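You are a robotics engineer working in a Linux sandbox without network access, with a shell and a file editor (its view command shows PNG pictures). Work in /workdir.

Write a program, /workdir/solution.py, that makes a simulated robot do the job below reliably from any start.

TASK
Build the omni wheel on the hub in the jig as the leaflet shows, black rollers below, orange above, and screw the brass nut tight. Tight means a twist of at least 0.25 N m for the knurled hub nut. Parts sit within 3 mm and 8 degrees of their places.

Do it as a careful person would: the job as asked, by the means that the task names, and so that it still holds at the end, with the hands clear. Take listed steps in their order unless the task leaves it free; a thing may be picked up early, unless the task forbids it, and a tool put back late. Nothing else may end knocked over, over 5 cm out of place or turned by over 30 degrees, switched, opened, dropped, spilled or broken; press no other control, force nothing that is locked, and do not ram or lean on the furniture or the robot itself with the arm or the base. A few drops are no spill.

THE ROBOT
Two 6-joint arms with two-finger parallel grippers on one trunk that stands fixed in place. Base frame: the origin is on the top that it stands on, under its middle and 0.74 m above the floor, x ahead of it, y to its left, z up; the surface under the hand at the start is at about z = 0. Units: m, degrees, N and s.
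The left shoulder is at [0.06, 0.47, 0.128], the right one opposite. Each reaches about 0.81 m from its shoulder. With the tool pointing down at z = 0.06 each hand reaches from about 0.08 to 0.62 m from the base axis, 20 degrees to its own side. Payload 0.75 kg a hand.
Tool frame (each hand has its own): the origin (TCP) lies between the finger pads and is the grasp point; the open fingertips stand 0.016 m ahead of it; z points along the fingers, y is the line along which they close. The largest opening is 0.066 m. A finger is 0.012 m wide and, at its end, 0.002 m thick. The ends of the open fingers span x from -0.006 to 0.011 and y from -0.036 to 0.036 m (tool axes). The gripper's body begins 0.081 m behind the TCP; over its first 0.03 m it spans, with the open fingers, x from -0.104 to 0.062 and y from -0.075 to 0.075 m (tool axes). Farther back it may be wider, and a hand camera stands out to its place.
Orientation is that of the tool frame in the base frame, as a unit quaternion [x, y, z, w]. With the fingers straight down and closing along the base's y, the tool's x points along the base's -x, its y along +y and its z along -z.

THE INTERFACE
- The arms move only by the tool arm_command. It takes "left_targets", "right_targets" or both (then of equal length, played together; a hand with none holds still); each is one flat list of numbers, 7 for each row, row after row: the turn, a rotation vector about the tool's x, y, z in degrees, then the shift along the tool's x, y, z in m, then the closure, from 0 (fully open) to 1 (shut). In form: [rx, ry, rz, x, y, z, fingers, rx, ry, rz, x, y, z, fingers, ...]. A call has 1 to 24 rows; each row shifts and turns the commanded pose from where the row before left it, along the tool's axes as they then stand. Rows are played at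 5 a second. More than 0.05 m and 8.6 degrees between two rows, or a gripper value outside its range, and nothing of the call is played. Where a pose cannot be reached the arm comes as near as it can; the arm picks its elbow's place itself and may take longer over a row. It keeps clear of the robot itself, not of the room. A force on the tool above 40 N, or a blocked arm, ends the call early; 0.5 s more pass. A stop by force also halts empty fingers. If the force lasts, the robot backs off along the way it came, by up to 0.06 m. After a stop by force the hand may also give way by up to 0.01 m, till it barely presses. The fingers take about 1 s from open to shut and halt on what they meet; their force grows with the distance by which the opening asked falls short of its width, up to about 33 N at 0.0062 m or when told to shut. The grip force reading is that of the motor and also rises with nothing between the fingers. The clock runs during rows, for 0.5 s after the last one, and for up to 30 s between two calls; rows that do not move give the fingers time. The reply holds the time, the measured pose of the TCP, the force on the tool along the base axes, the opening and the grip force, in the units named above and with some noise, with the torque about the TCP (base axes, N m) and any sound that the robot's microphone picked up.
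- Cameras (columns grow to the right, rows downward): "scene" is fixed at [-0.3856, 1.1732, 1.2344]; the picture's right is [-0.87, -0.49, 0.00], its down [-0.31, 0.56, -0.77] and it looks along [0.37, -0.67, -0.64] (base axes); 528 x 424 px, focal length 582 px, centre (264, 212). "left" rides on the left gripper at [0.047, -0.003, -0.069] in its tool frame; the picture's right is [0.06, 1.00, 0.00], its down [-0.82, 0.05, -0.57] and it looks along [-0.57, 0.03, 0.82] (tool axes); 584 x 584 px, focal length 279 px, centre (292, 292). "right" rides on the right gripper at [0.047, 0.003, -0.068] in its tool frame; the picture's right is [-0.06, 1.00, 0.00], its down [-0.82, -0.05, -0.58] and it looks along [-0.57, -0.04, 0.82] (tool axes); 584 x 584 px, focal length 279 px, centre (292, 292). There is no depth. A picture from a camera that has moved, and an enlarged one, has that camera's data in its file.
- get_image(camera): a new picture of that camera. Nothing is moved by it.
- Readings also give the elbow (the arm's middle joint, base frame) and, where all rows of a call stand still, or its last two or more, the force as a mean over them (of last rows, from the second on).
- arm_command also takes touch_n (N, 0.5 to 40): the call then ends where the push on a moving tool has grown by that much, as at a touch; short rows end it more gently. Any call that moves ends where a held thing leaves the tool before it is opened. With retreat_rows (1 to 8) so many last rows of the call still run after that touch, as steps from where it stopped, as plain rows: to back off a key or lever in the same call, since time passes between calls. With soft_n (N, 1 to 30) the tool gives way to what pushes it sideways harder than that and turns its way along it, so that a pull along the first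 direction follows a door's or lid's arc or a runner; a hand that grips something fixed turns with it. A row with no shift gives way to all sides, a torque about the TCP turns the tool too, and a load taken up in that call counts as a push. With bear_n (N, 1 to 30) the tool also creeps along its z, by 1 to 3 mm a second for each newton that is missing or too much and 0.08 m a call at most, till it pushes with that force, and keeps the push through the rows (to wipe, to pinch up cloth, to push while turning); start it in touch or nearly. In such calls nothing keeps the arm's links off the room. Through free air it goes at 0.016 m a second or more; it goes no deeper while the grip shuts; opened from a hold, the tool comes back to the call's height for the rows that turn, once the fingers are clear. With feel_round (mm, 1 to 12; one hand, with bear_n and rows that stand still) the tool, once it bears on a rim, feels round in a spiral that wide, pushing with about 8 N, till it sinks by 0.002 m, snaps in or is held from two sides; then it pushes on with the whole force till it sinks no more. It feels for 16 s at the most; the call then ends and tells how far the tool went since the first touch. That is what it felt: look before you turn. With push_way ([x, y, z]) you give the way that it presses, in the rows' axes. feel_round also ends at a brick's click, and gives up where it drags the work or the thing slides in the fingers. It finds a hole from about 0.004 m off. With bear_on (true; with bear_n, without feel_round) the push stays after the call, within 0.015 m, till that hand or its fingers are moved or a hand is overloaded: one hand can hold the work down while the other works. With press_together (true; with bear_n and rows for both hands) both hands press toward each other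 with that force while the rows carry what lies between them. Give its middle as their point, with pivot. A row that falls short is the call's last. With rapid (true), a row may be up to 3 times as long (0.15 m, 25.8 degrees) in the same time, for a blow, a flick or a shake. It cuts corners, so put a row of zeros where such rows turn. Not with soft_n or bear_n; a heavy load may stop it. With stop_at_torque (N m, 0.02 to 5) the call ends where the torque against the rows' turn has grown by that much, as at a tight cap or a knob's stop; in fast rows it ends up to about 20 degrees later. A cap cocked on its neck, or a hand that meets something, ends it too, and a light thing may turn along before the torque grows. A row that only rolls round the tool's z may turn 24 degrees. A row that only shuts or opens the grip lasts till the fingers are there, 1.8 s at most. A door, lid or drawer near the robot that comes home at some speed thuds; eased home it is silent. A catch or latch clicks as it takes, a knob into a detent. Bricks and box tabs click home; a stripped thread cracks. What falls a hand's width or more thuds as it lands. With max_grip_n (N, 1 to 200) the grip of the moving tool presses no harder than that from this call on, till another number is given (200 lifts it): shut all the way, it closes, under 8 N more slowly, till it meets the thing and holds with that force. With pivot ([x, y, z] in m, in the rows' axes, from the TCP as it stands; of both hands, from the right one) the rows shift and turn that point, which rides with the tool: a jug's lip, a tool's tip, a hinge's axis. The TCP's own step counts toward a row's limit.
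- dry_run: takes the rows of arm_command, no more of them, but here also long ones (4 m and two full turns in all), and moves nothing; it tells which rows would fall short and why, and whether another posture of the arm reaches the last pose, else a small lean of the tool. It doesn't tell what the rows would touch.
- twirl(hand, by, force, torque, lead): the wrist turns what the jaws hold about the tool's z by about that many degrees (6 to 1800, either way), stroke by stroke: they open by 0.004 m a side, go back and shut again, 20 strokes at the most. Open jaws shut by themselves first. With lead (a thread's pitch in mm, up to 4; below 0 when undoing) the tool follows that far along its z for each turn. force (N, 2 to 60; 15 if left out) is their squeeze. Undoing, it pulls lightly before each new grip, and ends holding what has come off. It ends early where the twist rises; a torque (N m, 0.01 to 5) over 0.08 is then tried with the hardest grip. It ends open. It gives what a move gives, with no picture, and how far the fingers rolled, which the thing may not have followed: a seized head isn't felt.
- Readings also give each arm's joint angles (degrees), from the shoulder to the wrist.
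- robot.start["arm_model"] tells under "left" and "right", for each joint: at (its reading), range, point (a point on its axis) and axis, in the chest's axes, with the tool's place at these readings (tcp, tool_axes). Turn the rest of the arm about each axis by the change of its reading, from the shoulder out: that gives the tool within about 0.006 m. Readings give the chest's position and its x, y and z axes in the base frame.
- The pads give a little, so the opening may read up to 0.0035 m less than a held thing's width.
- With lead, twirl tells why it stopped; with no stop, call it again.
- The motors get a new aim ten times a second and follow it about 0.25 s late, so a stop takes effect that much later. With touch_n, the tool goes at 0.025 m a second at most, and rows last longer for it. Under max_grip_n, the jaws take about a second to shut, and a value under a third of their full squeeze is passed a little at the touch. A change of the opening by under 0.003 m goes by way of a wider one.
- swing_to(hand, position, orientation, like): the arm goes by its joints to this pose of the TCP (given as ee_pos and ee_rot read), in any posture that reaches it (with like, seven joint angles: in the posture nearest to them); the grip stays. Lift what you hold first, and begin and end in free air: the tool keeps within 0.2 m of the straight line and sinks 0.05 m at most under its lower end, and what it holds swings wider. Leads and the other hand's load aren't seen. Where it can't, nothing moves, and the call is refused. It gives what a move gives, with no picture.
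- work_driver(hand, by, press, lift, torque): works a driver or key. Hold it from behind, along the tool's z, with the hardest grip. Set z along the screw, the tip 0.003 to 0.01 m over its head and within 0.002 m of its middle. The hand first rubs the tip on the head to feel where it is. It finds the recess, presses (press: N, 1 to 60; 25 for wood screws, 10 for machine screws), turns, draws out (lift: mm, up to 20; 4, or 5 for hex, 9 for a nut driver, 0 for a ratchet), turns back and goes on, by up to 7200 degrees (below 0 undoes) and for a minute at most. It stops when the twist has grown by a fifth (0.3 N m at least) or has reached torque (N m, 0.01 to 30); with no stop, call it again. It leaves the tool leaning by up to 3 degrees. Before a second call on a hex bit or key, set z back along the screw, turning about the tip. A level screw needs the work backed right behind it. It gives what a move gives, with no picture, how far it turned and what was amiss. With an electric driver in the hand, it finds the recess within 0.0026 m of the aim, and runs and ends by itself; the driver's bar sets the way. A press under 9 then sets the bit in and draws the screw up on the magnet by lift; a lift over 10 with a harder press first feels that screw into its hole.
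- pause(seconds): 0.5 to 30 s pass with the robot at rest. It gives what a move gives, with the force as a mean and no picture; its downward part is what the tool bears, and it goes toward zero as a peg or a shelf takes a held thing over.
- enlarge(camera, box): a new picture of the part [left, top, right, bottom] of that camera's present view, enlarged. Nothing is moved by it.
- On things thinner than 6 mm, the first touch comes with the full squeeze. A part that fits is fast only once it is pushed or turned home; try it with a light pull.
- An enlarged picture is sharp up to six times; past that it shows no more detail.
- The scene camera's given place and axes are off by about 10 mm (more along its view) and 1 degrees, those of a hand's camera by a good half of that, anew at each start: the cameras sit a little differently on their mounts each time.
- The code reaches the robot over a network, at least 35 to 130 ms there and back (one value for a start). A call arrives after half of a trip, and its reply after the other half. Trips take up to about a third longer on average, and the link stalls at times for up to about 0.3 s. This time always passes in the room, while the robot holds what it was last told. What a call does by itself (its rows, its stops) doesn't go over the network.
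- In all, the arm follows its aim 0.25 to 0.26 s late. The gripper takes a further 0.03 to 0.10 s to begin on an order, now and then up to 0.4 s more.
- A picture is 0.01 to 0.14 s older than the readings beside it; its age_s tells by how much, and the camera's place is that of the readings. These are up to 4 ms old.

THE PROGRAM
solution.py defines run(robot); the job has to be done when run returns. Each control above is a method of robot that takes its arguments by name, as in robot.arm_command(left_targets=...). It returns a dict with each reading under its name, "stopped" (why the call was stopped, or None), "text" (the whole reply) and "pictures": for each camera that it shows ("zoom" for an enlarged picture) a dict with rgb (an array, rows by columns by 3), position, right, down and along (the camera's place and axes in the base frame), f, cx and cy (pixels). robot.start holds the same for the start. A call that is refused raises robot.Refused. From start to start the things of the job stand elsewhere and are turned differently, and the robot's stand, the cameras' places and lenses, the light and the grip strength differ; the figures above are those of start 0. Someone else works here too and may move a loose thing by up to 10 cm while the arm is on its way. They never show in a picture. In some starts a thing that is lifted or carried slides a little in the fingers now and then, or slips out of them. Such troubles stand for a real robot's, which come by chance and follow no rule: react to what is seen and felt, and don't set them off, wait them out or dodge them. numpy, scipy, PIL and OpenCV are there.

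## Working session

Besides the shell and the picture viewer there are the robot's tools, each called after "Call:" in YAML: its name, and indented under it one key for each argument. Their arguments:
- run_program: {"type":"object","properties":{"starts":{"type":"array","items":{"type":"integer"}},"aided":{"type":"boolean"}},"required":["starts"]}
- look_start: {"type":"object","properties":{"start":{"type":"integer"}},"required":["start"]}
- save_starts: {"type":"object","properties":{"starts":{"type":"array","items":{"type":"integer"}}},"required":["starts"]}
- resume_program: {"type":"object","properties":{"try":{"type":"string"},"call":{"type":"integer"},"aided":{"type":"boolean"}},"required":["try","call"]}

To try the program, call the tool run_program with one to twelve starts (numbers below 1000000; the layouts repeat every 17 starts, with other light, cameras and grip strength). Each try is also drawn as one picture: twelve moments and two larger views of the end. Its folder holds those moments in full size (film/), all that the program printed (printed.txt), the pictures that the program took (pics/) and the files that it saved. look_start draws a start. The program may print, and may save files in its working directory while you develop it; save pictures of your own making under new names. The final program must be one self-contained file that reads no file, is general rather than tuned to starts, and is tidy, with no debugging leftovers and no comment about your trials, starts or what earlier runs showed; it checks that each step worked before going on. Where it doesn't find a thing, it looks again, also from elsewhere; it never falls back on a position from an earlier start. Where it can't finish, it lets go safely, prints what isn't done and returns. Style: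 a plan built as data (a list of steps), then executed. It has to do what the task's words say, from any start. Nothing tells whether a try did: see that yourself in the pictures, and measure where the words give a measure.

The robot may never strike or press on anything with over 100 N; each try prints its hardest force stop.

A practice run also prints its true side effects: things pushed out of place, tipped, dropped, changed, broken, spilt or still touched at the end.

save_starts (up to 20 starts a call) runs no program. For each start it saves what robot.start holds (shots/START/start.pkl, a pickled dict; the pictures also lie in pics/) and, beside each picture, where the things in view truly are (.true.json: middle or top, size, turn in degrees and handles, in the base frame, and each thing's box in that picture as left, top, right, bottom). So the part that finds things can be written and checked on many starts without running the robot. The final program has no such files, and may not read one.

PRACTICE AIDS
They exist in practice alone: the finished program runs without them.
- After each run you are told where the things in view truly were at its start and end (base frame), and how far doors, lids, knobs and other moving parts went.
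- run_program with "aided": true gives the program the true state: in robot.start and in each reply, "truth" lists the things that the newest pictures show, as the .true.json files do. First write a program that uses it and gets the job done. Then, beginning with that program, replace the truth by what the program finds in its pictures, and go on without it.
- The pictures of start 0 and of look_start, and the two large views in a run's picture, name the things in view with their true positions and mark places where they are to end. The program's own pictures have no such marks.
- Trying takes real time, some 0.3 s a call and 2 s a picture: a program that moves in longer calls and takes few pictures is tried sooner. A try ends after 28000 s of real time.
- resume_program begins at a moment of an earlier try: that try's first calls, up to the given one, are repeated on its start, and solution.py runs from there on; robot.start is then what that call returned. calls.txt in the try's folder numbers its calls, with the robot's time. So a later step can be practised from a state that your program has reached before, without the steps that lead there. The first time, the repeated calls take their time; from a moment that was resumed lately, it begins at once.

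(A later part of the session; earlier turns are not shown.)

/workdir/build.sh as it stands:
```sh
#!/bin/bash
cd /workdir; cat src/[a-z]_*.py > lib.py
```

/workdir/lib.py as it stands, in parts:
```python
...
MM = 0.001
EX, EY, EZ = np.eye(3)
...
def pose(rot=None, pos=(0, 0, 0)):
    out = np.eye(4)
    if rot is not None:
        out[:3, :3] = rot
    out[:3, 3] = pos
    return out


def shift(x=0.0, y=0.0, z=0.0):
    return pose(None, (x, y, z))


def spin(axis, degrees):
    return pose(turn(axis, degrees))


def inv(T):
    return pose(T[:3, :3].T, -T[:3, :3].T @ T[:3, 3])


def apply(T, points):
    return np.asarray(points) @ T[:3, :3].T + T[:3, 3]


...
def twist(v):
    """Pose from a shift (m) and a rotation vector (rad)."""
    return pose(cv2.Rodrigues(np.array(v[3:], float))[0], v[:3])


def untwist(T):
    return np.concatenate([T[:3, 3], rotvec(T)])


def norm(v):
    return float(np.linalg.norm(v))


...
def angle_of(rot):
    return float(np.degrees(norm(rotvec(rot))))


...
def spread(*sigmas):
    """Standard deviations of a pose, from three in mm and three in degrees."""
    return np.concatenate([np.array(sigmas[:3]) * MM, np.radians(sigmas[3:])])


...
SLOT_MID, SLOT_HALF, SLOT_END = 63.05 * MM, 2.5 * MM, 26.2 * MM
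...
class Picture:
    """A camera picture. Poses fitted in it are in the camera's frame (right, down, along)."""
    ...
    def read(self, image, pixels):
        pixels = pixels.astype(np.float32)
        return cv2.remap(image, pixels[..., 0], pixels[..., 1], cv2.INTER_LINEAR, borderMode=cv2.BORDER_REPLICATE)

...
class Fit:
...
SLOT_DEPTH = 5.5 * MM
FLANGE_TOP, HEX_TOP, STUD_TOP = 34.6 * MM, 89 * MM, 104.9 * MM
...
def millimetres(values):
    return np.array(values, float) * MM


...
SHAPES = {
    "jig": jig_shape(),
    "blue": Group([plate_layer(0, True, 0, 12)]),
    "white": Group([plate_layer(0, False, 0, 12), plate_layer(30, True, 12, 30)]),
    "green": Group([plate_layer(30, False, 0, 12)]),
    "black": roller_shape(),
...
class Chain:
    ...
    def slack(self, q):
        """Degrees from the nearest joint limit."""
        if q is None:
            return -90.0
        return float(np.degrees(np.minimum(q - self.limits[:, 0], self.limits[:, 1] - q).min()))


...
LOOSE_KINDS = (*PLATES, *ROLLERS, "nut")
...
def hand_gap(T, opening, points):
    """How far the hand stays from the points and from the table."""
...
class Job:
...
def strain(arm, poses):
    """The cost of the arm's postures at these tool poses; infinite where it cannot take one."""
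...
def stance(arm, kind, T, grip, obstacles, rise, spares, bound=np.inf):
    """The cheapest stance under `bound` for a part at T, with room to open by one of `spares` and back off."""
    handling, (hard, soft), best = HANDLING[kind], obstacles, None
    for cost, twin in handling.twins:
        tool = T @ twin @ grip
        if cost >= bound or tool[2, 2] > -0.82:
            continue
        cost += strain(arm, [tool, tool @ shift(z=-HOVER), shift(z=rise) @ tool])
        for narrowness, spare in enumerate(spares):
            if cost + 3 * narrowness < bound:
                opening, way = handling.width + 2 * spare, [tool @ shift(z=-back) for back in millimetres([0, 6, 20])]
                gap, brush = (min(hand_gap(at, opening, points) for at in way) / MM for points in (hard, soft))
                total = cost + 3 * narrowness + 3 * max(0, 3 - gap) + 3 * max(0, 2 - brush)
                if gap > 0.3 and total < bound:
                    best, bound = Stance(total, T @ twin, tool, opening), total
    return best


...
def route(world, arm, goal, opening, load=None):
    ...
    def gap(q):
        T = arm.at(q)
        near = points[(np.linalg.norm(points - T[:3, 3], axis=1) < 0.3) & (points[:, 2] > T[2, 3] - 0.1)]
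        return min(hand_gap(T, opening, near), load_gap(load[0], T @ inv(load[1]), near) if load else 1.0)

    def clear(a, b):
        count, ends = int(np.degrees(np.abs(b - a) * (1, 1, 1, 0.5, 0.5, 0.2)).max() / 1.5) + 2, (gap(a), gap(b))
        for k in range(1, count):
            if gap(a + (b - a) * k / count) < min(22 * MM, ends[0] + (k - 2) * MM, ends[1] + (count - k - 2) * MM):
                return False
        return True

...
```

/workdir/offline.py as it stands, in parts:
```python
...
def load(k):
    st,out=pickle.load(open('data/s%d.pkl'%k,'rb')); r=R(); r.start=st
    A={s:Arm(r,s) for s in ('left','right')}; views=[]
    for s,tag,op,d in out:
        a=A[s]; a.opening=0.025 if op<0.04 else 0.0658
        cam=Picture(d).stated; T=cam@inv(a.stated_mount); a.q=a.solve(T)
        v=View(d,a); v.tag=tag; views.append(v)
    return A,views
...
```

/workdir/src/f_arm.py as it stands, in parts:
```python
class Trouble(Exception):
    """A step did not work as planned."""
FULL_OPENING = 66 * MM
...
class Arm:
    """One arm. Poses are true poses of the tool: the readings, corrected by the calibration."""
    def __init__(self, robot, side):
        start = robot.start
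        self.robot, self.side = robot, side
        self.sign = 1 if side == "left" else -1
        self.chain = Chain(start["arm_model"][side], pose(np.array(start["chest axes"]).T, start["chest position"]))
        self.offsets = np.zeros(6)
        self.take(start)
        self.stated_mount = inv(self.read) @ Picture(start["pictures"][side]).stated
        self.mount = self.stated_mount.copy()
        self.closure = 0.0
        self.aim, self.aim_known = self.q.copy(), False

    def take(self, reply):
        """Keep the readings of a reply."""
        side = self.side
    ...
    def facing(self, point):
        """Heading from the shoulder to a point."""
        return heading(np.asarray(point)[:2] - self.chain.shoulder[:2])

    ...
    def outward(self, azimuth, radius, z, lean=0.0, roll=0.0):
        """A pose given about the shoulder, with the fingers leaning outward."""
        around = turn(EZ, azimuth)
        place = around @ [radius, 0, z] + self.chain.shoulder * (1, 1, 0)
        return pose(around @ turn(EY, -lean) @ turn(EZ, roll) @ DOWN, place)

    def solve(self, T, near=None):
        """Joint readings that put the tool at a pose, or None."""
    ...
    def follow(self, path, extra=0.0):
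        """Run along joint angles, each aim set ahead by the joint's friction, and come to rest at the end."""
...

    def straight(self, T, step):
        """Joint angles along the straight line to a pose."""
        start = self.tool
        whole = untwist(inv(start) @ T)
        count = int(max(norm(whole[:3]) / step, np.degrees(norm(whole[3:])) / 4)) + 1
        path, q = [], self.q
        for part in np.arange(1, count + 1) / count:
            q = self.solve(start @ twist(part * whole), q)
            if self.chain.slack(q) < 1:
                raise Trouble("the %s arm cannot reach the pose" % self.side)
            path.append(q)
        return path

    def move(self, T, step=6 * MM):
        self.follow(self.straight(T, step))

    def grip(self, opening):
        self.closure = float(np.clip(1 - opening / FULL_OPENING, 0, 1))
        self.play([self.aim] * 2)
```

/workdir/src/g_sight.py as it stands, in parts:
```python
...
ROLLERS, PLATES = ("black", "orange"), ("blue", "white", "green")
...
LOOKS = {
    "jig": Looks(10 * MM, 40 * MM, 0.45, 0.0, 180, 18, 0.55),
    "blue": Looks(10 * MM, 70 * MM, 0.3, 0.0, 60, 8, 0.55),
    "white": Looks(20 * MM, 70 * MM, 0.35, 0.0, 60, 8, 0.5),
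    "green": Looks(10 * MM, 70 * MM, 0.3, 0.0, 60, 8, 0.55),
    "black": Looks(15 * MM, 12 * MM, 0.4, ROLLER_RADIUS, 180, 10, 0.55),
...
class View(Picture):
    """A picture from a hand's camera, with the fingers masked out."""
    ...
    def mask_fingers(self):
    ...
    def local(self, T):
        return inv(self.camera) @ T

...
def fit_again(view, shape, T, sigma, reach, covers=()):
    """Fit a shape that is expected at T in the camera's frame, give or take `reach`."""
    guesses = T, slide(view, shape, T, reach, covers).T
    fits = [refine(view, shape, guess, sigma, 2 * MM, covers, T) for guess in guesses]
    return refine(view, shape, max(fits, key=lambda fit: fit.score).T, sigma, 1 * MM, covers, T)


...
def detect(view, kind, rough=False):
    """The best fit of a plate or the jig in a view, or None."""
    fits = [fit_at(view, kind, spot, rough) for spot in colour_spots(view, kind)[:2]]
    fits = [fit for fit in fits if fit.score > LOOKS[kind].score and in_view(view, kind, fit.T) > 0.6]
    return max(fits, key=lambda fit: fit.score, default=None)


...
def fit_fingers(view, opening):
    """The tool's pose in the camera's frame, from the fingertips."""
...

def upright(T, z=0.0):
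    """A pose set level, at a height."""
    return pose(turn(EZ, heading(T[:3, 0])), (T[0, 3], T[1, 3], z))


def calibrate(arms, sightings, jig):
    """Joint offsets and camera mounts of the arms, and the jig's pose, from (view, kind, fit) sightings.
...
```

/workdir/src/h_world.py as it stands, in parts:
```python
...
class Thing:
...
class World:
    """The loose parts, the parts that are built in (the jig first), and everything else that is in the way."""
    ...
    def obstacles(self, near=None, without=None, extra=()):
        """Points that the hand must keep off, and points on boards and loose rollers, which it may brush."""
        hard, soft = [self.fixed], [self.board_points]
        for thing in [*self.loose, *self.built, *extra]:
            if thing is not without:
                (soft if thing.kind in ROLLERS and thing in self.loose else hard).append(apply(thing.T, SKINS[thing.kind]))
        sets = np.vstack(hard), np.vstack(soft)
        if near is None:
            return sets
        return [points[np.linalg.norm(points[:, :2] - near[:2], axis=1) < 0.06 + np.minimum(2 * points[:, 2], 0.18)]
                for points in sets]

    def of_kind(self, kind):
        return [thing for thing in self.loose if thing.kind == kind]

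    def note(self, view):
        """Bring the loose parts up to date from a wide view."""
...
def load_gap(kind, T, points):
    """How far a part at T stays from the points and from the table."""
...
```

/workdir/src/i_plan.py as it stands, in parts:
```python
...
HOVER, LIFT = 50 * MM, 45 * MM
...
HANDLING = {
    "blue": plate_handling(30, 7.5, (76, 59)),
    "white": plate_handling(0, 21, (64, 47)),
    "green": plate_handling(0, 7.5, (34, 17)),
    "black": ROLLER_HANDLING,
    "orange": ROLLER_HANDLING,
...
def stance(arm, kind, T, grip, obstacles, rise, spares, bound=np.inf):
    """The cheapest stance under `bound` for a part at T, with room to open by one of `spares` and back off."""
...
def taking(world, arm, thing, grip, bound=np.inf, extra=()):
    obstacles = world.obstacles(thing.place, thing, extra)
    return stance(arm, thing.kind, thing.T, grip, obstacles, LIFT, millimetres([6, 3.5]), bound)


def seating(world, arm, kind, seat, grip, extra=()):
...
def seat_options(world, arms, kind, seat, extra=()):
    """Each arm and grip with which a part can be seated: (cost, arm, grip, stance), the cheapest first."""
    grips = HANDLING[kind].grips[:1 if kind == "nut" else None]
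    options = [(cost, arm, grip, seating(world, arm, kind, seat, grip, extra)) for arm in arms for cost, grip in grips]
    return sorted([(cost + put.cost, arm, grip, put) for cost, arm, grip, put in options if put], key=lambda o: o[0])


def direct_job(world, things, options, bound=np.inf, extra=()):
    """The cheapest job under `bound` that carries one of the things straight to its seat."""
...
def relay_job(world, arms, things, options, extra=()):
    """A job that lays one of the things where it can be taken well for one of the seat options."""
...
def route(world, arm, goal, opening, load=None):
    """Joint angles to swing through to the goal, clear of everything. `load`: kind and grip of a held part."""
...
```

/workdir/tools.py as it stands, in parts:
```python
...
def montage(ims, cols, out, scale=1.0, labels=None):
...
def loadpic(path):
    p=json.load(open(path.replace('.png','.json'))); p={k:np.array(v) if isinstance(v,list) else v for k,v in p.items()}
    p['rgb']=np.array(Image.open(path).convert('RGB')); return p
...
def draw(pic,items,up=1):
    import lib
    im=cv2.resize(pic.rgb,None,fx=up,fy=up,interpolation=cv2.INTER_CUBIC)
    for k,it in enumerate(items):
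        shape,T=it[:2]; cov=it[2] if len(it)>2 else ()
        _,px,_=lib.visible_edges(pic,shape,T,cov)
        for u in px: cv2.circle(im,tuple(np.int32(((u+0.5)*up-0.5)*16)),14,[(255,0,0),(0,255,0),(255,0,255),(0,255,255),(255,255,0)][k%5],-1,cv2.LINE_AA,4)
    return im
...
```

View /workdir/tmp/m1.png

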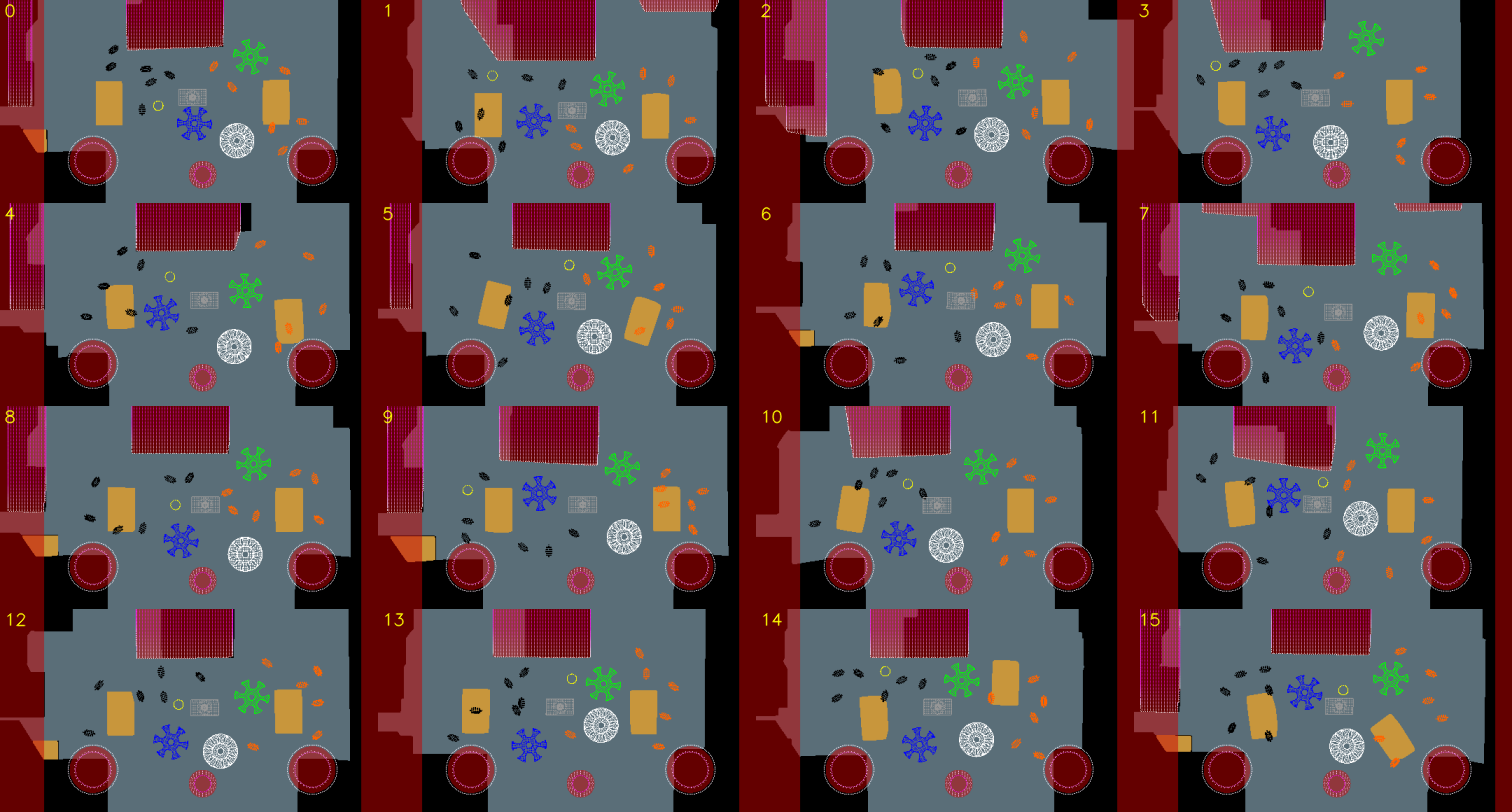

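```bash
cd /workdir && python - <<'E'
s=open('src/i_plan.py').read()
s=s.replace('''    obstacles = world.obstacles(thing.place, thing, extra)
    return stance(''','''    obstacles = world.obstacles(thing.place, thing, extra)
    if min(load_gap(thing.kind, shift(z=rise) @ thing.T, obstacles[0]) for rise in (LIFT / 2, LIFT)) < -1 * MM:
        return None
    return stance(''')
open('src/i_plan.py','w').write(s)
s=open('src/h_world.py').read()
s=s.replace("< 0.06 + np.minimum(2 * points[:, 2], 0.18)]","< 0.09 + np.minimum(1.5 * points[:, 2], 0.15)]")
open('src/h_world.py','w').write(s)
E
cat > src/j_steps.py <<'E'


# ---------------------------------------------------------------- the steps

# Views of the table, about each shoulder: radius, lean of the fingers, and headings (outward is positive).
SURVEY = ((0.16, 0, (0, -85)), (0.27, 10, (-75, -10)), (0.40, 15, (-8, -38, -72)))
# Views of the hub: distance, lean and roll.
HUB_VIEWS = ((0.17, 12, -80), (0.17, 22, 80), (0.2, 32, 0))
SURVEY_HEIGHT = 0.24


class Builder:
    def __init__(self, robot):
        self.robot = robot
        self.arms = [Arm(robot, side) for side in ("left", "right")]
        self.world = None

    # ---- looking

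    def view(self, arm, around=None):
        """A picture from the hand's camera, enlarged round some points if they are given."""
        if around is None:
            return View(self.robot.get_image(camera=arm.side)["pictures"][arm.side], arm)
        pixels = arm.lens.pixels(apply(inv(arm.tool @ arm.mount), around))
        half = min(np.ptp(pixels, axis=0).max() / 2, arm.lens.size.min() / 2)
        middle = np.clip((pixels.min(0) + pixels.max(0)) / 2, half, arm.lens.size - half)
        box = [int(v) for v in (*(middle - half), *(middle + half))]
        return View(self.robot.enlarge(camera=arm.side, box=box)["pictures"]["zoom"], arm)

    def look(self, arm):
        view = self.view(arm).mask_fingers()
        self.world.note(view)
        return view

    def sight_fingers(self, arm):
        """Find the fingertips in the hand's camera, half open and open."""
        sightings = []
        for opening in (25 * MM, FULL_OPENING):
            arm.grip(opening)
            view = self.view(arm, millimetres([(0, 55, 0), (0, -55, 0)]) @ arm.tool[:3, :3].T + arm.tool[:3, 3])
            sightings.append((view, "fingers", fit_fingers(view, min(opening, 65.8 * MM))))
        sightings.sort(key=lambda sighting: -sighting[2].score)
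        arm.mount = inv(sightings[0][2].T)
        return sightings[:1] + [sighting for sighting in sightings[1:] if sighting[2].score > 0.85]

    def survey(self):
        """Look over the table with both hands, calibrate the arms on what they see, and map it."""
        views, sightings = [], []
        for arm in self.arms:
            arm.swing(arm.parked)
        for arm in self.arms:
            sightings += self.sight_fingers(arm)
            for radius, lean, azimuths in SURVEY:
                for azimuth in azimuths:
                    arm.swing(arm.solve(arm.outward(arm.sign * azimuth, radius, SURVEY_HEIGHT, lean)))
                    views.append(self.view(arm).mask_fingers())
            arm.swing(arm.parked)
        sightings += sight(views, PLATES, rough=True)
        calibrate(self.arms, sightings, np.eye(4))
        jigs = sight(views, ["jig"])
        if not jigs:
            raise Trouble("the jig is not to be seen")
        view, _, fit = max(jigs, key=lambda sighting: sighting[2].score)
        hub, close = upright(view.camera @ fit.T), []
        for arm in self.arms:
            for distance, lean, roll in HUB_VIEWS:
                lean += 8 * (arm.distance(hub[:3, 3]) > 0.53)
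                out, up = distance * np.sin(np.radians(lean)), distance * np.cos(np.radians(lean))
                q = arm.solve(arm.outward(arm.facing(hub[:3, 3]), arm.distance(hub[:3, 3]) - out, 0.03 + up, lean, roll))
                if arm.chain.slack(q) > 2:
                    arm.swing(q)
                    close.append(self.view(arm).mask_fingers())
            arm.swing(arm.parked)
        jigs += sight(close, ["jig"])
        hub = calibrate(self.arms, sightings + sight(close, PLATES) + [turned_like(s, hub) for s in jigs], hub)
        self.world = World(hub, views + close, self.arms)

    def search(self, kind):
        """Look over the table again, from new places, until a part of the kind is found."""
        for height, turned in ((0.2, 0), (0.17, 17)):
            for arm in self.arms:
                for radius, lean, azimuths in SURVEY[::-1]:
                    for azimuth in azimuths:
                        self.travel(arm, arm.outward(arm.sign * (azimuth + turned), radius + 0.03, height, lean))
                        self.look(arm)
                        if self.world.of_kind(kind):
                            return
        raise Trouble("no %s part is to be found" % kind)

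    # ---- moving

    def travel(self, arm, T, load=None):
        """Bring a tool to a pose through free air, with the other arm out of the way."""
        other, = (one for one in self.arms if one is not arm)
        if np.abs(other.q - other.parked).max() > 0.1:
            self.swing(other, other.parked)
        self.swing(arm, arm.solve(T), load)

    def swing(self, arm, q, load=None):
        if arm.chain.slack(q) < 1:
            raise Trouble("the %s arm cannot reach the pose" % arm.side)
        for stop in route(self.world, arm, q, arm.opening, load):
            arm.swing(stop)

    def pick(self, job):
        """Take a loose part, looking at it again from just above."""
        arm, thing = job.arm, job.thing
        for _ in range(3):
            self.travel(arm, job.take.tool @ shift(z=-HOVER))
            if abs(arm.opening - job.take.opening) > 1.5 * MM:
                arm.grip(job.take.opening)
            self.look(arm)
            if thing not in self.world.loose:
                raise Trouble("the %s part is not where it was" % thing.kind)
            before, job.take = job.take, taking(self.world, arm, thing, job.grip)
            if job.take is None:
                raise Trouble("the %s part cannot be taken as planned" % thing.kind)
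            if angle_of(inv(before.tool) @ job.take.tool) < 15 and norm((before.tool - job.take.tool)[:3, 3]) < 15 * MM:
                break
        if abs(arm.opening - job.take.opening) > 1.5 * MM:
            arm.grip(job.take.opening)
        arm.move(job.take.tool @ shift(z=-25 * MM), job.take.tool)
        arm.grip(0.0)
        job.grip = inv(job.take.part) @ arm.tool
        self.check_hold(job)
        self.world.loose.remove(thing)
        arm.move(shift(z=LIFT) @ arm.tool, step=10 * MM)
        self.check_hold(job)

    def check_hold(self, job):
        if not -6 * MM < job.arm.opening - HANDLING[job.thing.kind].width < 5 * MM:
            raise Trouble("the %s part is not held (opening %.1f mm)" % (job.thing.kind, job.arm.opening / MM))

    def see_held(self, job, view):
        """Measure how the part sits in the fingers; gives its shape and pose in the picture."""
        kind, mount = job.thing.kind, job.arm.mount
        fit = fit_again(view, SHAPES[kind], inv(job.grip @ mount), HELD_SPREAD[kind], 6 * MM)
        if fit.score < 0.4:
            raise Trouble("the %s part is not seen in the fingers" % kind)
        job.grip = inv(mount @ fit.T)
        return SHAPES[kind], fit.T

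    def lay_down(self, job):
        """Put the held part on the table."""
        arm, kind = job.arm, job.thing.kind
        self.travel(arm, shift(z=LIFT) @ job.put.part @ job.grip, (kind, job.grip))
        self.check_hold(job)
        self.see_held(job, self.view(arm).mask_fingers())
        tool = job.put.part @ job.grip
        arm.move(shift(z=15 * MM) @ tool, shift(z=-1 * MM) @ tool)
        self.let_go(job)
        self.world.loose.append(Thing(kind, upright(job.put.part, LOOKS[kind].rest), failures=job.thing.failures))

    def let_go(self, job):
        job.arm.grip(job.put.opening)
        job.arm.move(job.arm.tool @ shift(z=-20 * MM), job.arm.tool @ shift(z=-HOVER), step=10 * MM)

    # ---- seating

    def measure(self, job):
        """Picture the held part over the wheel; gives the pose that it has to take, as this arm sees it now."""
        arm, kind, built = job.arm, job.thing.kind, self.world.built
        self.check_hold(job)
        around = None
        if kind not in PLATES:
            around = apply(arm.tool, millimetres([(-25, 0, 10), (45, 35, 25), (45, -35, 25)]))
        view = self.view(arm, around).mask_fingers()
        held = self.see_held(job, view)
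        base = [thing for thing in built if thing.kind in PLATES][-1] if kind in ROLLERS else built[0]
        covers = [held] + [(SHAPES[thing.kind], view.local(thing.T)) for thing in built[-7:] if thing is not base]
        sigma = spread(2, 2, 1.5, 0.3, 0.3, 1.5 if kind in ROLLERS else 0.2)
        fit = fit_again(view, SHAPES[base.kind], view.local(base.T), sigma, 3 * MM, covers)
        return view.camera @ fit.T @ inv(base.T) @ job.put.part

    def line_up(self, job, height, tolerance):
        """Bring the held part to a height straight over its seat; gives the seat's pose."""
        arm = job.arm
        for _ in range(4):
            seat = self.measure(job)
            miss = untwist(inv(shift(z=height) @ seat) @ arm.tool @ inv(job.grip))
            print("   line up %s %.0f miss" % (job.thing.kind, height / MM), np.round(miss[:3] / MM, 1), np.round(np.degrees(miss[3:]), 1))
            if norm(miss[:2]) < tolerance and abs(miss[2]) < 3 * MM and np.degrees(norm(miss[3:])) < 2:
                break
            arm.move(shift(z=height) @ seat @ job.grip)
        return seat

    def seat(self, job):
        arm, kind = job.arm, job.thing.kind
        looks = HANDLING[kind].looks
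        self.travel(arm, shift(z=looks[0] + 15 * MM) @ job.put.part @ job.grip, (kind, job.grip))
        seat = job.put.part
        for height in looks:
            if height != looks[0] or kind not in PLATES:
                arm.move(shift(z=height) @ seat @ job.grip)
            seat = self.line_up(job, height, 1.5 * MM)
        return seat


HELD_SPREAD = {kind: spread(4, 0.7, 3, 0.1, 8, 2) if kind in ROLLERS else spread(4, 4, 5, 6, 6, 3) for kind in HANDLING}
E
python - <<'E'
s=open('/workdir/src/f_arm.py').read()
s=s.replace('''        self.stated_mount = inv(self.read) @ Picture(start["pictures"][side]).stated
''','''        self.lens = Picture(start["pictures"][side])
        self.stated_mount = inv(self.read) @ self.lens.stated
''')
s=s.replace('''        self.aim, self.aim_known = self.q.copy(), False

    def take''','''        self.aim, self.aim_known = self.q.copy(), False
        self.parked = self.solve(self.outward(5 * self.sign, 0.22, 0.24))

    def take''')
a=s.index('    def straight('); b=s.index('    def grip(')
s=s[:a]+'''    def move(self, *poses, step=6 * MM):
        """Go through poses along straight lines."""
        path, q, start = [], self.q, self.tool
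        for T in poses:
            whole = untwist(inv(start) @ T)
            count = int(max(norm(whole[:3]) / step, np.degrees(norm(whole[3:])) / 4)) + 1
            for part in np.arange(1, count + 1) / count:
                q = self.solve(start @ twist(part * whole), q)
                if self.chain.slack(q) < 1:
                    raise Trouble("the %s arm cannot reach the pose" % self.side)
                path.append(q)
            start = T
        self.follow(path)

'''+s[b:]
open('/workdir/src/f_arm.py','w').write(s)
s=open('/workdir/src/g_sight.py').read()
s=s.replace('''def upright(''','''def sight(views, kinds, rough=False):
    """All (view, kind, fit) sightings of some kinds."""
    sightings = [(view, kind, detect(view, kind, rough)) for view in views for kind in kinds]
    return [sighting for sighting in sightings if sighting[2]]


def turned_like(sighting, jig):
    """A sighting of the jig, given a half turn if that makes it agree with a pose of the jig."""
    view, kind, fit = sighting
    if (view.camera @ fit.T)[:3, 0] @ jig[:3, 0] < 0:
        flip = np.diag([-1, -1, 1, -1, -1, 1])
        fit = Fit(fit.T @ spin(EZ, 180), fit.score, fit.count, flip @ fit.info @ flip)
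    return view, kind, fit


def upright(''')
open('/workdir/src/g_sight.py','w').write(s)
E
cat > src/k_plan.py <<'E'


# ---------------------------------------------------------------- the plan

def pockets(first, plate_top):
    """The six rollers' seats in a slotted plate."""
    place = shift(SLOT_MID, 0, plate_top - SLOT_DEPTH + 1.9 * MM) @ spin(EZ, 90)
    return [spin(EZ, first + 60 * k) @ place for k in range(6)]


# The parts in the leaflet's order, each with its seat in the jig's frame.
WHEEL = [("blue", shift(z=FLANGE_TOP)),
         *[("black", seat) for seat in pockets(0, FLANGE_TOP + 12 * MM)],
         ("white", shift(z=FLANGE_TOP + 12 * MM)),
         *[("orange", seat) for seat in pockets(30, FLANGE_TOP + 42 * MM)],
         ("green", shift(z=FLANGE_TOP + 42 * MM)),
         ("nut", shift(z=FLANGE_TOP + 54 * MM))]
E
./build.sh; cat > t23.py <<'E'
from offline import *
import sys
for k in map(int,sys.argv[1:]):
    A,w=pickle.load(open('tmp/world%d.pkl'%k,'rb')); arms=list(A.values()); t0=time.time(); line=[]
    for a in arms: a.parked=a.solve(a.outward(5*a.sign,0.22,0.24)); a.q=a.parked
    def do(job):
        a=job.arm; n=0
        q=a.solve(job.take.tool@shift(z=-HOVER)); n+=len(route(w,a,q,0.04)); a.q=a.solve(shift(z=LIFT)@job.take.tool); w.loose.remove(job.thing)
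        rise=HANDLING[job.thing.kind].looks[0]+0.015 if job.to_seat else LIFT
        q=a.solve(shift(z=rise)@job.put.tool); n2=len(route(w,a,q,0.025,(job.thing.kind,job.grip))); a.q=a.solve(job.put.tool@shift(z=-HOVER))
        if not job.to_seat: w.loose.append(Thing(job.thing.kind,job.put.part))
        line.append('%s%s%s%.0f'%('' if job.to_seat else '*',job.thing.kind[0].upper() if job.thing.kind in PLATES else job.thing.kind[0],a.side[0].upper(),job.cost)+("'"*(n+n2-2)))
    try:
        for i,(kind,seat) in enumerate(WHEEL):
            if i==0 or (i+1<len(WHEEL) and WHEEL[i+1][0]==kind): continue
            extra=[Thing(kk,w.hub@s) for kk,s in WHEEL[:i]]
            for th in w.of_kind(kind):
                if norm(th.place[:2]-w.hub[:2,3])<0.2 and not any(taking(w,a,th,g,25-c,extra) for a in arms for c,g in HANDLING[kind].grips):
                    job=relay_job(w,arms,[th],seat_options(w,arms,kind,w.hub@seat,extra),extra)
                    if job: do(job)
                    else: line.append('CANT CLEAR '+kind)
        line.append('|')
        for kind,seat in WHEEL:
            opts=seat_options(w,arms,kind,w.hub@seat)
            if not opts: line.append('NOSEAT '+kind); continue
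            for _ in range(3):
                job=direct_job(w,w.of_kind(kind),opts,45) or relay_job(w,arms,w.of_kind(kind),opts)
                if not job: line.append('NOJOB '+kind); break
                do(job)
                if job.to_seat: break
            w.built.append(Thing(kind,w.hub@seat))
    except Trouble as e: line.append(str(e))
    print(k,'%.0fs'%(time.time()-t0),' '.join(line),flush=True)
E
export OMP_NUM_THREADS=1 OPENBLAS_NUM_THREADS=1
(timeout 550 python t23.py 0 1 2 3 4 5 6 7 8 > tmp/a.txt 2>&1 &  timeout 550 python t23.py 9 10 11 12 13 14 15 16 > tmp/b.txt 2>&1; wait); cat tmp/a.txt tmp/b.txt | cut -c1-250
```

```text
0 27s | BL8'' bL3' bL3' bL2'' bL5'''' bL8'''' bL23'''' WR4' oR12'''' oR3'' oR5' oR6' oR19'' there is no clear way for the right arm
1 5s there is no clear way for the right arm
2 25s | BL8'' bL2''' bL3' bL9''' bR32'' *bL4' bR1'''' bL12 WR2''' oR1''' oR2'''' oR3'' oR2' oR6'' there is no clear way for the right arm
3 14s *bL4 | BL4' bL2''' bL2''' bL1''' bL8'''' bL9'''' bL8'''' there is no clear way for the left arm
4 13s | BL8' bL2''' bL4' bL6''' bL15'''' bL16''' there is no clear way for the left arm
5 12s | BL6' bL2 bL2''' bL1'''' bL4''' bL5'''' NOJOB black there is no clear way for the right arm
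6 8s *oR14' | BL6' there is no clear way for the left arm
7 2s | there is no clear way for the left arm
8 3s | there is no clear way for the left arm
9 29s | BL7' bL3''' bL3 bL2'''' bR11' bL12'' bL25'' WR3' oR5''' oR3''' oR5'' oR3 oR7' oR32'' GR9'''' nL5''
10 18s *bL6 | BL3'' bL2''' bL2'' bL2'' bL5'''' bL7'''' bL19'' WL1''' oL22'' oR8 oR4''' there is no clear way for the right arm
11 7s *nL2'' | BL5' there is no clear way for the left arm
12 32s | BL6' bL3' bL3''' bL2'' bR12''' bL12''' bL6' WR3'' oR4'' oR2'''' oR4'' oR3 oR10 *oR14' oL1'''' GR5''' there is no clear way for the left arm
13 13s | BL2' bL3''' bL3'' bL3' bL6'''' bL8'' bL13''' WL5''' there is no clear way for the left arm
14 24s | BL5' bL2'' bL2''' bL1''' bL4''' bL4'''' bL3''' WL3'' oL34''' oR8'' oR4'' oR9' oR20' *oR4' oL1'''' there is no clear way for the left arm
15 30s *nR23''' | BL6'' bL2' bL3' bL2'' bL13'' bL14''' bL3' WR3''' oR6'' oR3'' oR5'' oR3 oR7''' oR21'' GR5''' nR0''
16 22s | BL7' bL2' bL2''' bL3''' bL11''' bL13''' bL21''' WR3' oR4' oR2'' oR4''' oR4 there is no clear way for the right arm
```

```bash
cd /workdir && python - <<'E'
s=open('src/i_plan.py').read()
s=s.replace('''            if gap(a + (b - a) * k / count) < min(22 * MM, ends[0] + (k - 2) * MM, ends[1] + (count - k - 2) * MM):
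''','''            needed = min(20 * MM, 0.7 * ends[0] + 0.3 * MM * k, 0.7 * ends[1] + 0.3 * MM * (count - k))
            if gap(a + (b - a) * k / count) < needed:
''')
s=s.replace('''                total = cost + 3 * narrowness + 3 * max(0, 3 - gap) + 3 * max(0, 2 - brush)
''','''                gap = min(gap, *(hand_gap(at, opening, hard) / MM - 5 for at in ends))
                total = cost + 3 * narrowness + 3 * max(0, 3 - gap) + 3 * max(0, 2 - brush)
''')
s=s.replace('''        cost += strain(arm, [tool, tool @ shift(z=-HOVER), shift(z=rise) @ tool])
''','''        ends = [tool @ shift(z=-HOVER), shift(z=rise) @ tool]
        cost += strain(arm, [tool, *ends])
''')
open('src/i_plan.py','w').write(s)
E
cat > exp.py <<'E'

import pickle,time
LOG=[]
_fa=fit_again
def fit_again(view,shape,T,sigma,reach,covers=()):
    f=_fa(view,shape,T,sigma,reach,covers)
    name=[k for k,v in SHAPES.items() if v is shape][0]
    LOG.append((view.no,name,T,f.T,f.score,f.count,[([k for k,v in SHAPES.items() if v is c][0],t) for c,t in covers]))
    return f
_view=Builder.view; VIEWS=[]
def view(self,arm,around=None):
    v=_view(self,arm,around); v.no=len(VIEWS); VIEWS.append((arm.side,arm.opening,arm.mount.copy(),v.camera)); return v
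Builder.view=view
def dump(): pickle.dump((LOG,VIEWS),open('log.pkl','wb'))
np.set_printoptions(precision=1,suppress=True,linewidth=200)
def state(b,job,tag,seat):
    a=job.arm; s=b.measure(job); miss=untwist(inv(s)@a.tool@inv(job.grip)); g=untwist(inv(job.g0)@job.grip)
    print(tag,'v%d'%(len(VIEWS)-1),'part-seat',miss[:3]/MM,np.degrees(miss[3:]),'grip',g[:3]/MM,np.degrees(g[3:]),'F',a.reply[a.side+'_contact_force'],'score %.2f %.2f/%d'%(LOG[-2][4],LOG[-1][4],LOG[-1][5]),'ref',(s-job.put.part)[:3,3]/MM)
    return s
def run(robot):
    t=time.time(); b=Builder(robot); b.survey(); w=b.world
    print('survey',time.time()-t,w.hub[:3,3]*1000,[len(w.of_kind(k)) for k in LOOSE_KINDS],b.arms[1].reply['time_s'])
    pickle.dump((w.hub,w.loose,[(a.offsets,a.mount) for a in b.arms]),open('state.pkl','wb'))
    try:
      for kind,seat in WHEEL[:4]:
        job=direct_job(w,w.of_kind(kind),seat_options(w,b.arms,kind,w.hub@seat)); a=job.arm; job.g0=job.grip
        b.pick(job); print(kind,'picked',a.opening,a.reply[a.side+'_gripper_force'],time.time()-t)
        s=b.seat(job); s=state(b,job,'staged',s)
        for h in (45,30,15,-1) if kind=='blue' else (-1,):
            a.move(shift(z=h*MM)@s@job.grip); state(b,job,'at %d'%h,s)
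        b.let_go(job); v=b.view(a).mask_fingers()
        base=w.built[0 if kind=='blue' else 1]
        f=fit_again(v,SHAPES[kind],v.local(job.put.part),spread(3,3,3,0.1 if kind in ROLLERS else 3,5,5),4*MM,[(SHAPES[x.kind],v.local(x.T)) for x in w.built])
        g=fit_again(v,SHAPES[base.kind],v.local(base.T),spread(2,2,2,.3,.3,1.5),3*MM,[(SHAPES[kind],f.T)])
        m=untwist(inv(g.T@inv(base.T)@job.put.part)@f.T); print('after v%d'%v.no,m[:3]/MM,np.degrees(m[3:]),'%.2f %.2f'%(f.score,g.score))
        w.built.append(Thing(kind,w.hub@seat))
    finally: dump(); print(time.time()-t)
E
./build.sh; cat lib.py exp.py > solution.py; python -c "import solution"
```

```text
(no output)
```

Call:
run_program:
  starts: [0]

```text
start 0: the program crashed; ended at 87 s after 54 calls; force stops 0; side effects: none; picture: runs/016_start0/film.png
truly, at the start (base frame, m): slotted plate middle [0.216, 0.035, 0.006], turned 178.0 degrees; middle plate middle [0.145, -0.148, 0.015], turned -167.0 degrees; cover plate middle [0.503, -0.209, 0.006], turned 76.0 degrees; wheel roller middle [0.395, 0.22, 0.013], turned -65.0 degrees; wheel roller middle [0.278, 0.254, 0.013], turned -179.0 degrees; wheel roller middle [0.536, 0.38, 0.013], turned 121.0 degrees; wheel roller middle [0.451, 0.239, 0.013], turned -84.0 degrees; wheel roller middle [0.463, 0.391, 0.013], turned -61.0 degrees; wheel roller middle [0.424, 0.139, 0.013], turned -125.0 degrees; wheel roller middle [0.224, -0.432, 0.013], turned 86.0 degrees; wheel roller middle [0.458, -0.048, 0.013], turned -33.0 degrees; wheel roller middle [0.373, -0.13, 0.013], turned -138.0 degrees; wheel roller middle [0.198, -0.298, 0.016], turned 170.0 degrees; wheel roller middle [0.442, -0.356, 0.013], turned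 62.0 degrees; wheel roller middle [0.102, -0.344, 0.013], turned -47.0 degrees; knurled hub nut middle [0.294, 0.186, 0.007], turned -85.0 degrees
truly, at the end (base frame, m): slotted plate middle [0.216, 0.035, 0.006], turned 178.0 degrees; middle plate middle [0.145, -0.148, 0.015], turned -167.0 degrees; cover plate middle [0.503, -0.209, 0.006], turned 76.0 degrees; wheel roller middle [0.395, 0.22, 0.013], turned -65.0 degrees; wheel roller middle [0.278, 0.254, 0.013], turned -179.0 degrees; wheel roller middle [0.536, 0.38, 0.013], turned 121.0 degrees; wheel roller middle [0.451, 0.239, 0.013], turned -84.0 degrees; wheel roller middle [0.463, 0.391, 0.013], turned -61.0 degrees; wheel roller middle [0.424, 0.139, 0.013], turned -125.0 degrees; wheel roller middle [0.224, -0.432, 0.013], turned 86.0 degrees; wheel roller middle [0.458, -0.048, 0.013], turned -33.0 degrees; wheel roller middle [0.373, -0.13, 0.013], turned -138.0 degrees; wheel roller middle [0.198, -0.298, 0.016], turned 170.0 degrees; wheel roller middle [0.442, -0.356, 0.013], turned 62.0 degrees; wheel roller middle [0.102, -0.344, 0.013], turned -47.0 degrees; knurled hub nut middle [0.294, 0.186, 0.007], turned -85.0 degrees
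survey 118.79780292510986 [332.5  41.2   0. ] [1, 1, 1, 6, 6, 1] 86.9
Traceback (most recent call last):
  File "solution.py", line 1507, in run
    pickle.dump((w.hub,w.loose,[(a.offsets,a.mount) for a in b.arms]),open('state.pkl','wb'))
    ~~~~~~~~~~~^^^^^^^^^^^^^^^^^^^^^^^^^^^^^^^^^^^^^^^^^^^^^^^^^^^^^^^^^^^^^^^^^^^^^^^^^^^^^^
_pickle.PicklingError: Can't pickle <class '<run_path>.Thing'>: import of module '<run_path>' failed
```

```bash
cd /workdir && mkdir -p states && cat > dev.py <<'E'

import pickle,time,zlib,base64
LOG=[]
_fa=fit_again
def fit_again(view,shape,T,sigma,reach,covers=()):
    f=_fa(view,shape,T,sigma,reach,covers)
    name=lambda s:[k for k,v in SHAPES.items() if v is s][0]
    LOG.append((getattr(view,'no',-1),name(shape),T,f.T,f.score,f.count,[(name(c),t) for c,t in covers]))
    return f
_view=Builder.view; VIEWS=[]
def view(self,arm,around=None):
    v=_view(self,arm,around); v.no=len(VIEWS); VIEWS.append((arm.side,arm.opening,arm.mount.copy(),v.camera)); return v
Builder.view=view
def dump(): pickle.dump((LOG,VIEWS),open('log.pkl','wb'))
np.set_printoptions(precision=1,suppress=True,linewidth=200)
def start_key(robot): return 'k%d'%(int(np.abs(np.array(robot.start['pictures']['scene']['position'])*(1e4,1e7,1e10)).sum())%10**9)
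def save_state(b,name):
    d={k:v for k,v in vars(b.world).items() if k not in('loose','built')}
    open(name,'wb').write(zlib.compress(pickle.dumps((d,[vars(t) for t in b.world.loose],[vars(t) for t in b.world.built],[(a.offsets,a.mount) for a in b.arms]))))
def load_state(b,text):
    d,loose,built,cal=pickle.loads(zlib.decompress(base64.b64decode(text)))
    b.world=w=World.__new__(World); vars(w).update(d); w.loose=[Thing(**t) for t in loose]; w.built=[Thing(**t) for t in built]
    for a,(o,m) in zip(b.arms,cal): a.offsets,a.mount=o,m
_survey=Builder.survey
def survey(self):
    key=start_key(self.robot); t=time.time()
    if key in STATES:
        load_state(self,STATES[key])
        for a in self.arms: a.swing(a.parked)
    else:
        _survey(self); save_state(self,key+'.state')
    w=self.world; print('survey %.0fs'%(time.time()-t),w.hub[:3,3]*1000,[len(w.of_kind(k)) for k in LOOSE_KINDS])
Builder.survey=survey
E
cat > mk.sh <<'E'
#!/bin/bash
# mk.sh [exp file] : development build, with cached surveys
cd /workdir; ./build.sh
cp -n runs/*/*.state states/ 2>/dev/null
python - <<P
import glob,base64,os
S={os.path.basename(f)[:-6]:base64.b64encode(open(f,'rb').read()).decode() for f in glob.glob('states/*.state')} if not os.environ.get('FRESH') else {}
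open('solution.py','w').write(open('lib.py').read()+'\nSTATES=%r\n'%S+open('dev.py').read()+open('${1:-exp.py}').read())
P
python -c "import solution"
E
chmod +x mk.sh; python - <<'E'
s=open('/workdir/exp.py').read()
s=s[s.index('def state('):]
s='\n'.join(l for l in s.split('\n') if 'state.pkl' not in l and "print('survey'" not in l)
open('/workdir/exp.py','w').write(s)
E
./mk.sh
```

```text
(no output)
```

Call:
run_program:
  starts: [0]

```text
start 0: the program ran to its end; ended at 233 s after 137 calls; force stops 0; side effects: none; picture: runs/017_start0/film.png
truly, at the start (base frame, m): slotted plate middle [0.216, 0.035, 0.006], turned 178.0 degrees; middle plate middle [0.145, -0.148, 0.015], turned -167.0 degrees; cover plate middle [0.503, -0.209, 0.006], turned 76.0 degrees; wheel roller middle [0.395, 0.22, 0.013], turned -65.0 degrees; wheel roller middle [0.278, 0.254, 0.013], turned -179.0 degrees; wheel roller middle [0.536, 0.38, 0.013], turned 121.0 degrees; wheel roller middle [0.451, 0.239, 0.013], turned -84.0 degrees; wheel roller middle [0.463, 0.391, 0.013], turned -61.0 degrees; wheel roller middle [0.424, 0.139, 0.013], turned -125.0 degrees; wheel roller middle [0.224, -0.432, 0.013], turned 86.0 degrees; wheel roller middle [0.458, -0.048, 0.013], turned -33.0 degrees; wheel roller middle [0.373, -0.13, 0.013], turned -138.0 degrees; wheel roller middle [0.198, -0.298, 0.016], turned 170.0 degrees; wheel roller middle [0.442, -0.356, 0.013], turned 62.0 degrees; wheel roller middle [0.102, -0.344, 0.013], turned -47.0 degrees; knurled hub nut middle [0.294, 0.186, 0.007], turned -85.0 degrees
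truly, at the end (base frame, m): slotted plate middle [0.33, 0.04, 0.041], turned -91.0 degrees; middle plate middle [0.145, -0.148, 0.015], turned -167.0 degrees; cover plate middle [0.503, -0.209, 0.006], turned 76.0 degrees; wheel roller middle [0.331, 0.103, 0.044], turned -1.0 degrees; wheel roller middle [0.276, 0.072, 0.044], turned 58.0 degrees; wheel roller middle [0.536, 0.38, 0.013], turned 121.0 degrees; wheel roller middle [0.275, 0.01, 0.044], turned -61.0 degrees; wheel roller middle [0.463, 0.391, 0.013], turned -61.0 degrees; wheel roller middle [0.424, 0.139, 0.013], turned -125.0 degrees; wheel roller middle [0.224, -0.432, 0.013], turned 86.0 degrees; wheel roller middle [0.458, -0.048, 0.013], turned -33.0 degrees; wheel roller middle [0.373, -0.13, 0.013], turned -138.0 degrees; wheel roller middle [0.198, -0.298, 0.016], turned 170.0 degrees; wheel roller middle [0.442, -0.356, 0.013], turned 62.0 degrees; wheel roller middle [0.102, -0.344, 0.013], turned -47.0 degrees; knurled hub nut middle [0.294, 0.186, 0.007], turned -85.0 degrees

   line up blue 76 miss [-0.8  1.2 -1.8] [ 0.2  0.4 -0.2]
   line up blue 59 miss [-0.5 -0.1 -1.4] [ 0.   0.2 -0.1]
staged v29 part-seat [-0.5 -0.1 57.6] [ 0.   0.2 -0.1] grip [-0.2 -0.1 -0.1] [ 0.1  0.  -0.1] F [4.7, -6.3, -2.2] score 0.78 0.75/152 ref [ 0.   0.4 -0.6]
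at 45 v30 part-seat [ 0.5 -0.4 43.5] [-0.1 -0.1 -0. ] grip [-0.2 -0.  -0.1] [ 0.1  0.1 -0.2] F [13.7, -17.2, 1.0] score 0.77 0.78/121 ref [ 0.2  0.5 -0.2]
at 30 v31 part-seat [-0.3 -0.1 28.1] [ 0.   0.1 -0.1] grip [-0.2 -0.1 -0.1] [ 0.1  0.1 -0.1] F [8.1, -9.9, 2.5] score 0.69 0.71/110 ref [ 0.6  0.3 -0.1]
at 15 v32 part-seat [-0.1  0.1 11.9] [0.3 0.5 0.1] grip [-0.2 -0.  -0.1] [ 0.2  0.  -0. ] F [-6.6, 7.2, -5.1] score 0.68 0.76/115 ref [0.  0.6 0.1]
at -1 v33 part-seat [-0.   0.2  1.8] [-0.5  0.9  0. ] grip [-0.1  0.  -0.1] [ 0.3 -1.   0.1] F [0.3, -0.7, 1.9] score 0.68 0.79/95 ref [ 0.3  0.3 -0.2]
after v34 [-0.2  0.1  0.4] [ 0.3  0.1 -0.1] 0.83 0.74
black picked 0.0242 32.8 168.30388140678406
   line up black 17 miss [-0.3 -0.8  1.2] [-0.1  0.1  0.2]
staged v37 part-seat [-0.3 -0.8 18.3] [-0.1  0.1  0.2] grip [-1.3 -0.1  1. ] [-0.  -0.1  0.2] F [1.6, -2.0, 0.1] score 0.85 0.88/66 ref [1.  0.  0.8]
at -1 v38 part-seat [ 1.3 -1.   3.3] [ 0.1 -0.6 -0.1] grip [-1.3 -0.1  1. ] [-0.   0.1  0.1] F [3.9, -4.8, 5.3] score 0.79 0.65/54 ref [ 1.   0.3 -0.7]
after v39 [ 1.4 -0.  -0.7] [-0.1 -1.8  0.9] 0.73 0.72
black picked 0.0238 33.0 187.96501636505127
   line up black 17 miss [-0.  -3.3  1.2] [0.1 0.2 0.6]
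   line up black 17 miss [ 0.3 -0.5 -0.1] [-0.1 -0.  -0. ]
staged v43 part-seat [ 0.3 -0.5 16.9] [-0.1 -0.  -0.1] grip [-2.5  0.1  1.2] [ 0.5 -0.4 -0.1] F [-2.9, 4.7, -1.4] score 0.86 0.85/62 ref [0.6 0.3 0.4]
at -1 v44 part-seat [-0.1  0.9  1.2] [ 0.1 -0.2 -0.2] grip [-2.5  0.   1.3] [ 0.5 -0.2  0.2] F [-0.2, 1.5, -0.1] score 0.73 0.78/57 ref [ 0.2 -0.  -0.7]
after v45 [ 1.6  0.1 -0.6] [-0.1 -1.7 -0.8] 0.82 0.72
black picked 0.024 33.2 214.36269545555115
   line up black 17 miss [-0.9 -1.2  2.2] [ 0.1  0.2 -0.2]
   line up black 17 miss [ 0.9 -1.3  0.3] [-0.1 -0.1  0.1]
   line up black 17 miss [ 0.9 -0.1  0.5] [-0.  -0.2  0.2]
staged v50 part-seat [ 0.9 -0.  17.4] [-0.  -0.2  0.2] grip [-1.6 -0.1  1.5] [-0.2 -0.2  0.2] F [4.9, -9.5, -0.9] score 0.84 0.80/64 ref [0.8 0.1 0.4]
at -1 v51 part-seat [1.5 1.2 8.8] [-0.1 -2.3 -0.6] grip [-1.8 -0.1  1.7] [-0.2  1.1  0.2] F [2.7, -4.7, 10.8] score 0.85 0.63/54 ref [-0.1 -1.6 -0.3]
after v52 [0.1 0.7 0.4] [-0.  -0.2  0.1] 0.81 0.70
234.3788561820984
```

```bash
cd /workdir && cat > show.py <<'E'
from tools import *
from lib import *
import sys,glob
def show(run,nos,cols=4,size=480,fits=True,out='tmp/m1.png'):
    d=glob.glob('runs/%s*'%run)[0]; LOG,VIEWS=pickle.load(open(d+'/log.pkl','rb'))
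    fs=sorted(f for f in glob.glob(d+'/pics/*.png') if not f.split('/')[-1].startswith('000'))
    fs=fs[len(fs)-len(VIEWS):]; ims=[]
    for n in nos:
        p=Picture(loadpic(fs[n])); items=[(SHAPES[l[1]],l[3],[(SHAPES[c],t) for c,t in l[6]]) for l in LOG if l[0]==n] if fits else []
        im=draw(p,items,1); ims.append(cv2.resize(im,(size,size),interpolation=cv2.INTER_AREA if im.shape[0]>size else cv2.INTER_CUBIC))
    montage(ims,cols,out,1.0,labels=list(nos))
if __name__=='__main__':
    a=sys.argv; nos=[]
    for x in a[2].split(','):
        nos+=list(range(int(x.split('-')[0]),int(x.split('-')[-1])+1))
    show(a[1],nos,int(a[3]) if len(a)>3 else 4,int(a[4]) if len(a)>4 else 480,len(a)<=5)
E
python show.py 017 24,27,29,33,34,35,37,38,39,50,51,52; head -5 runs/017_start0/printed.txt
```

```text
survey 113s [331.9  41.5   0. ] [1, 1, 1, 6, 6, 1]
blue picked 0.014 32.7 134.1505274772644
   line up blue 76 miss [ 1.4  3.  14.1] [ 0.6  0.1 -0.1]
   line up blue 76 miss [ 0.1  0.3 -6.7] [ 0.   0.3 -0.2]
   line up blue 76 miss [-0.8  1.2 -1.8] [ 0.2  0.4 -0.2]
```

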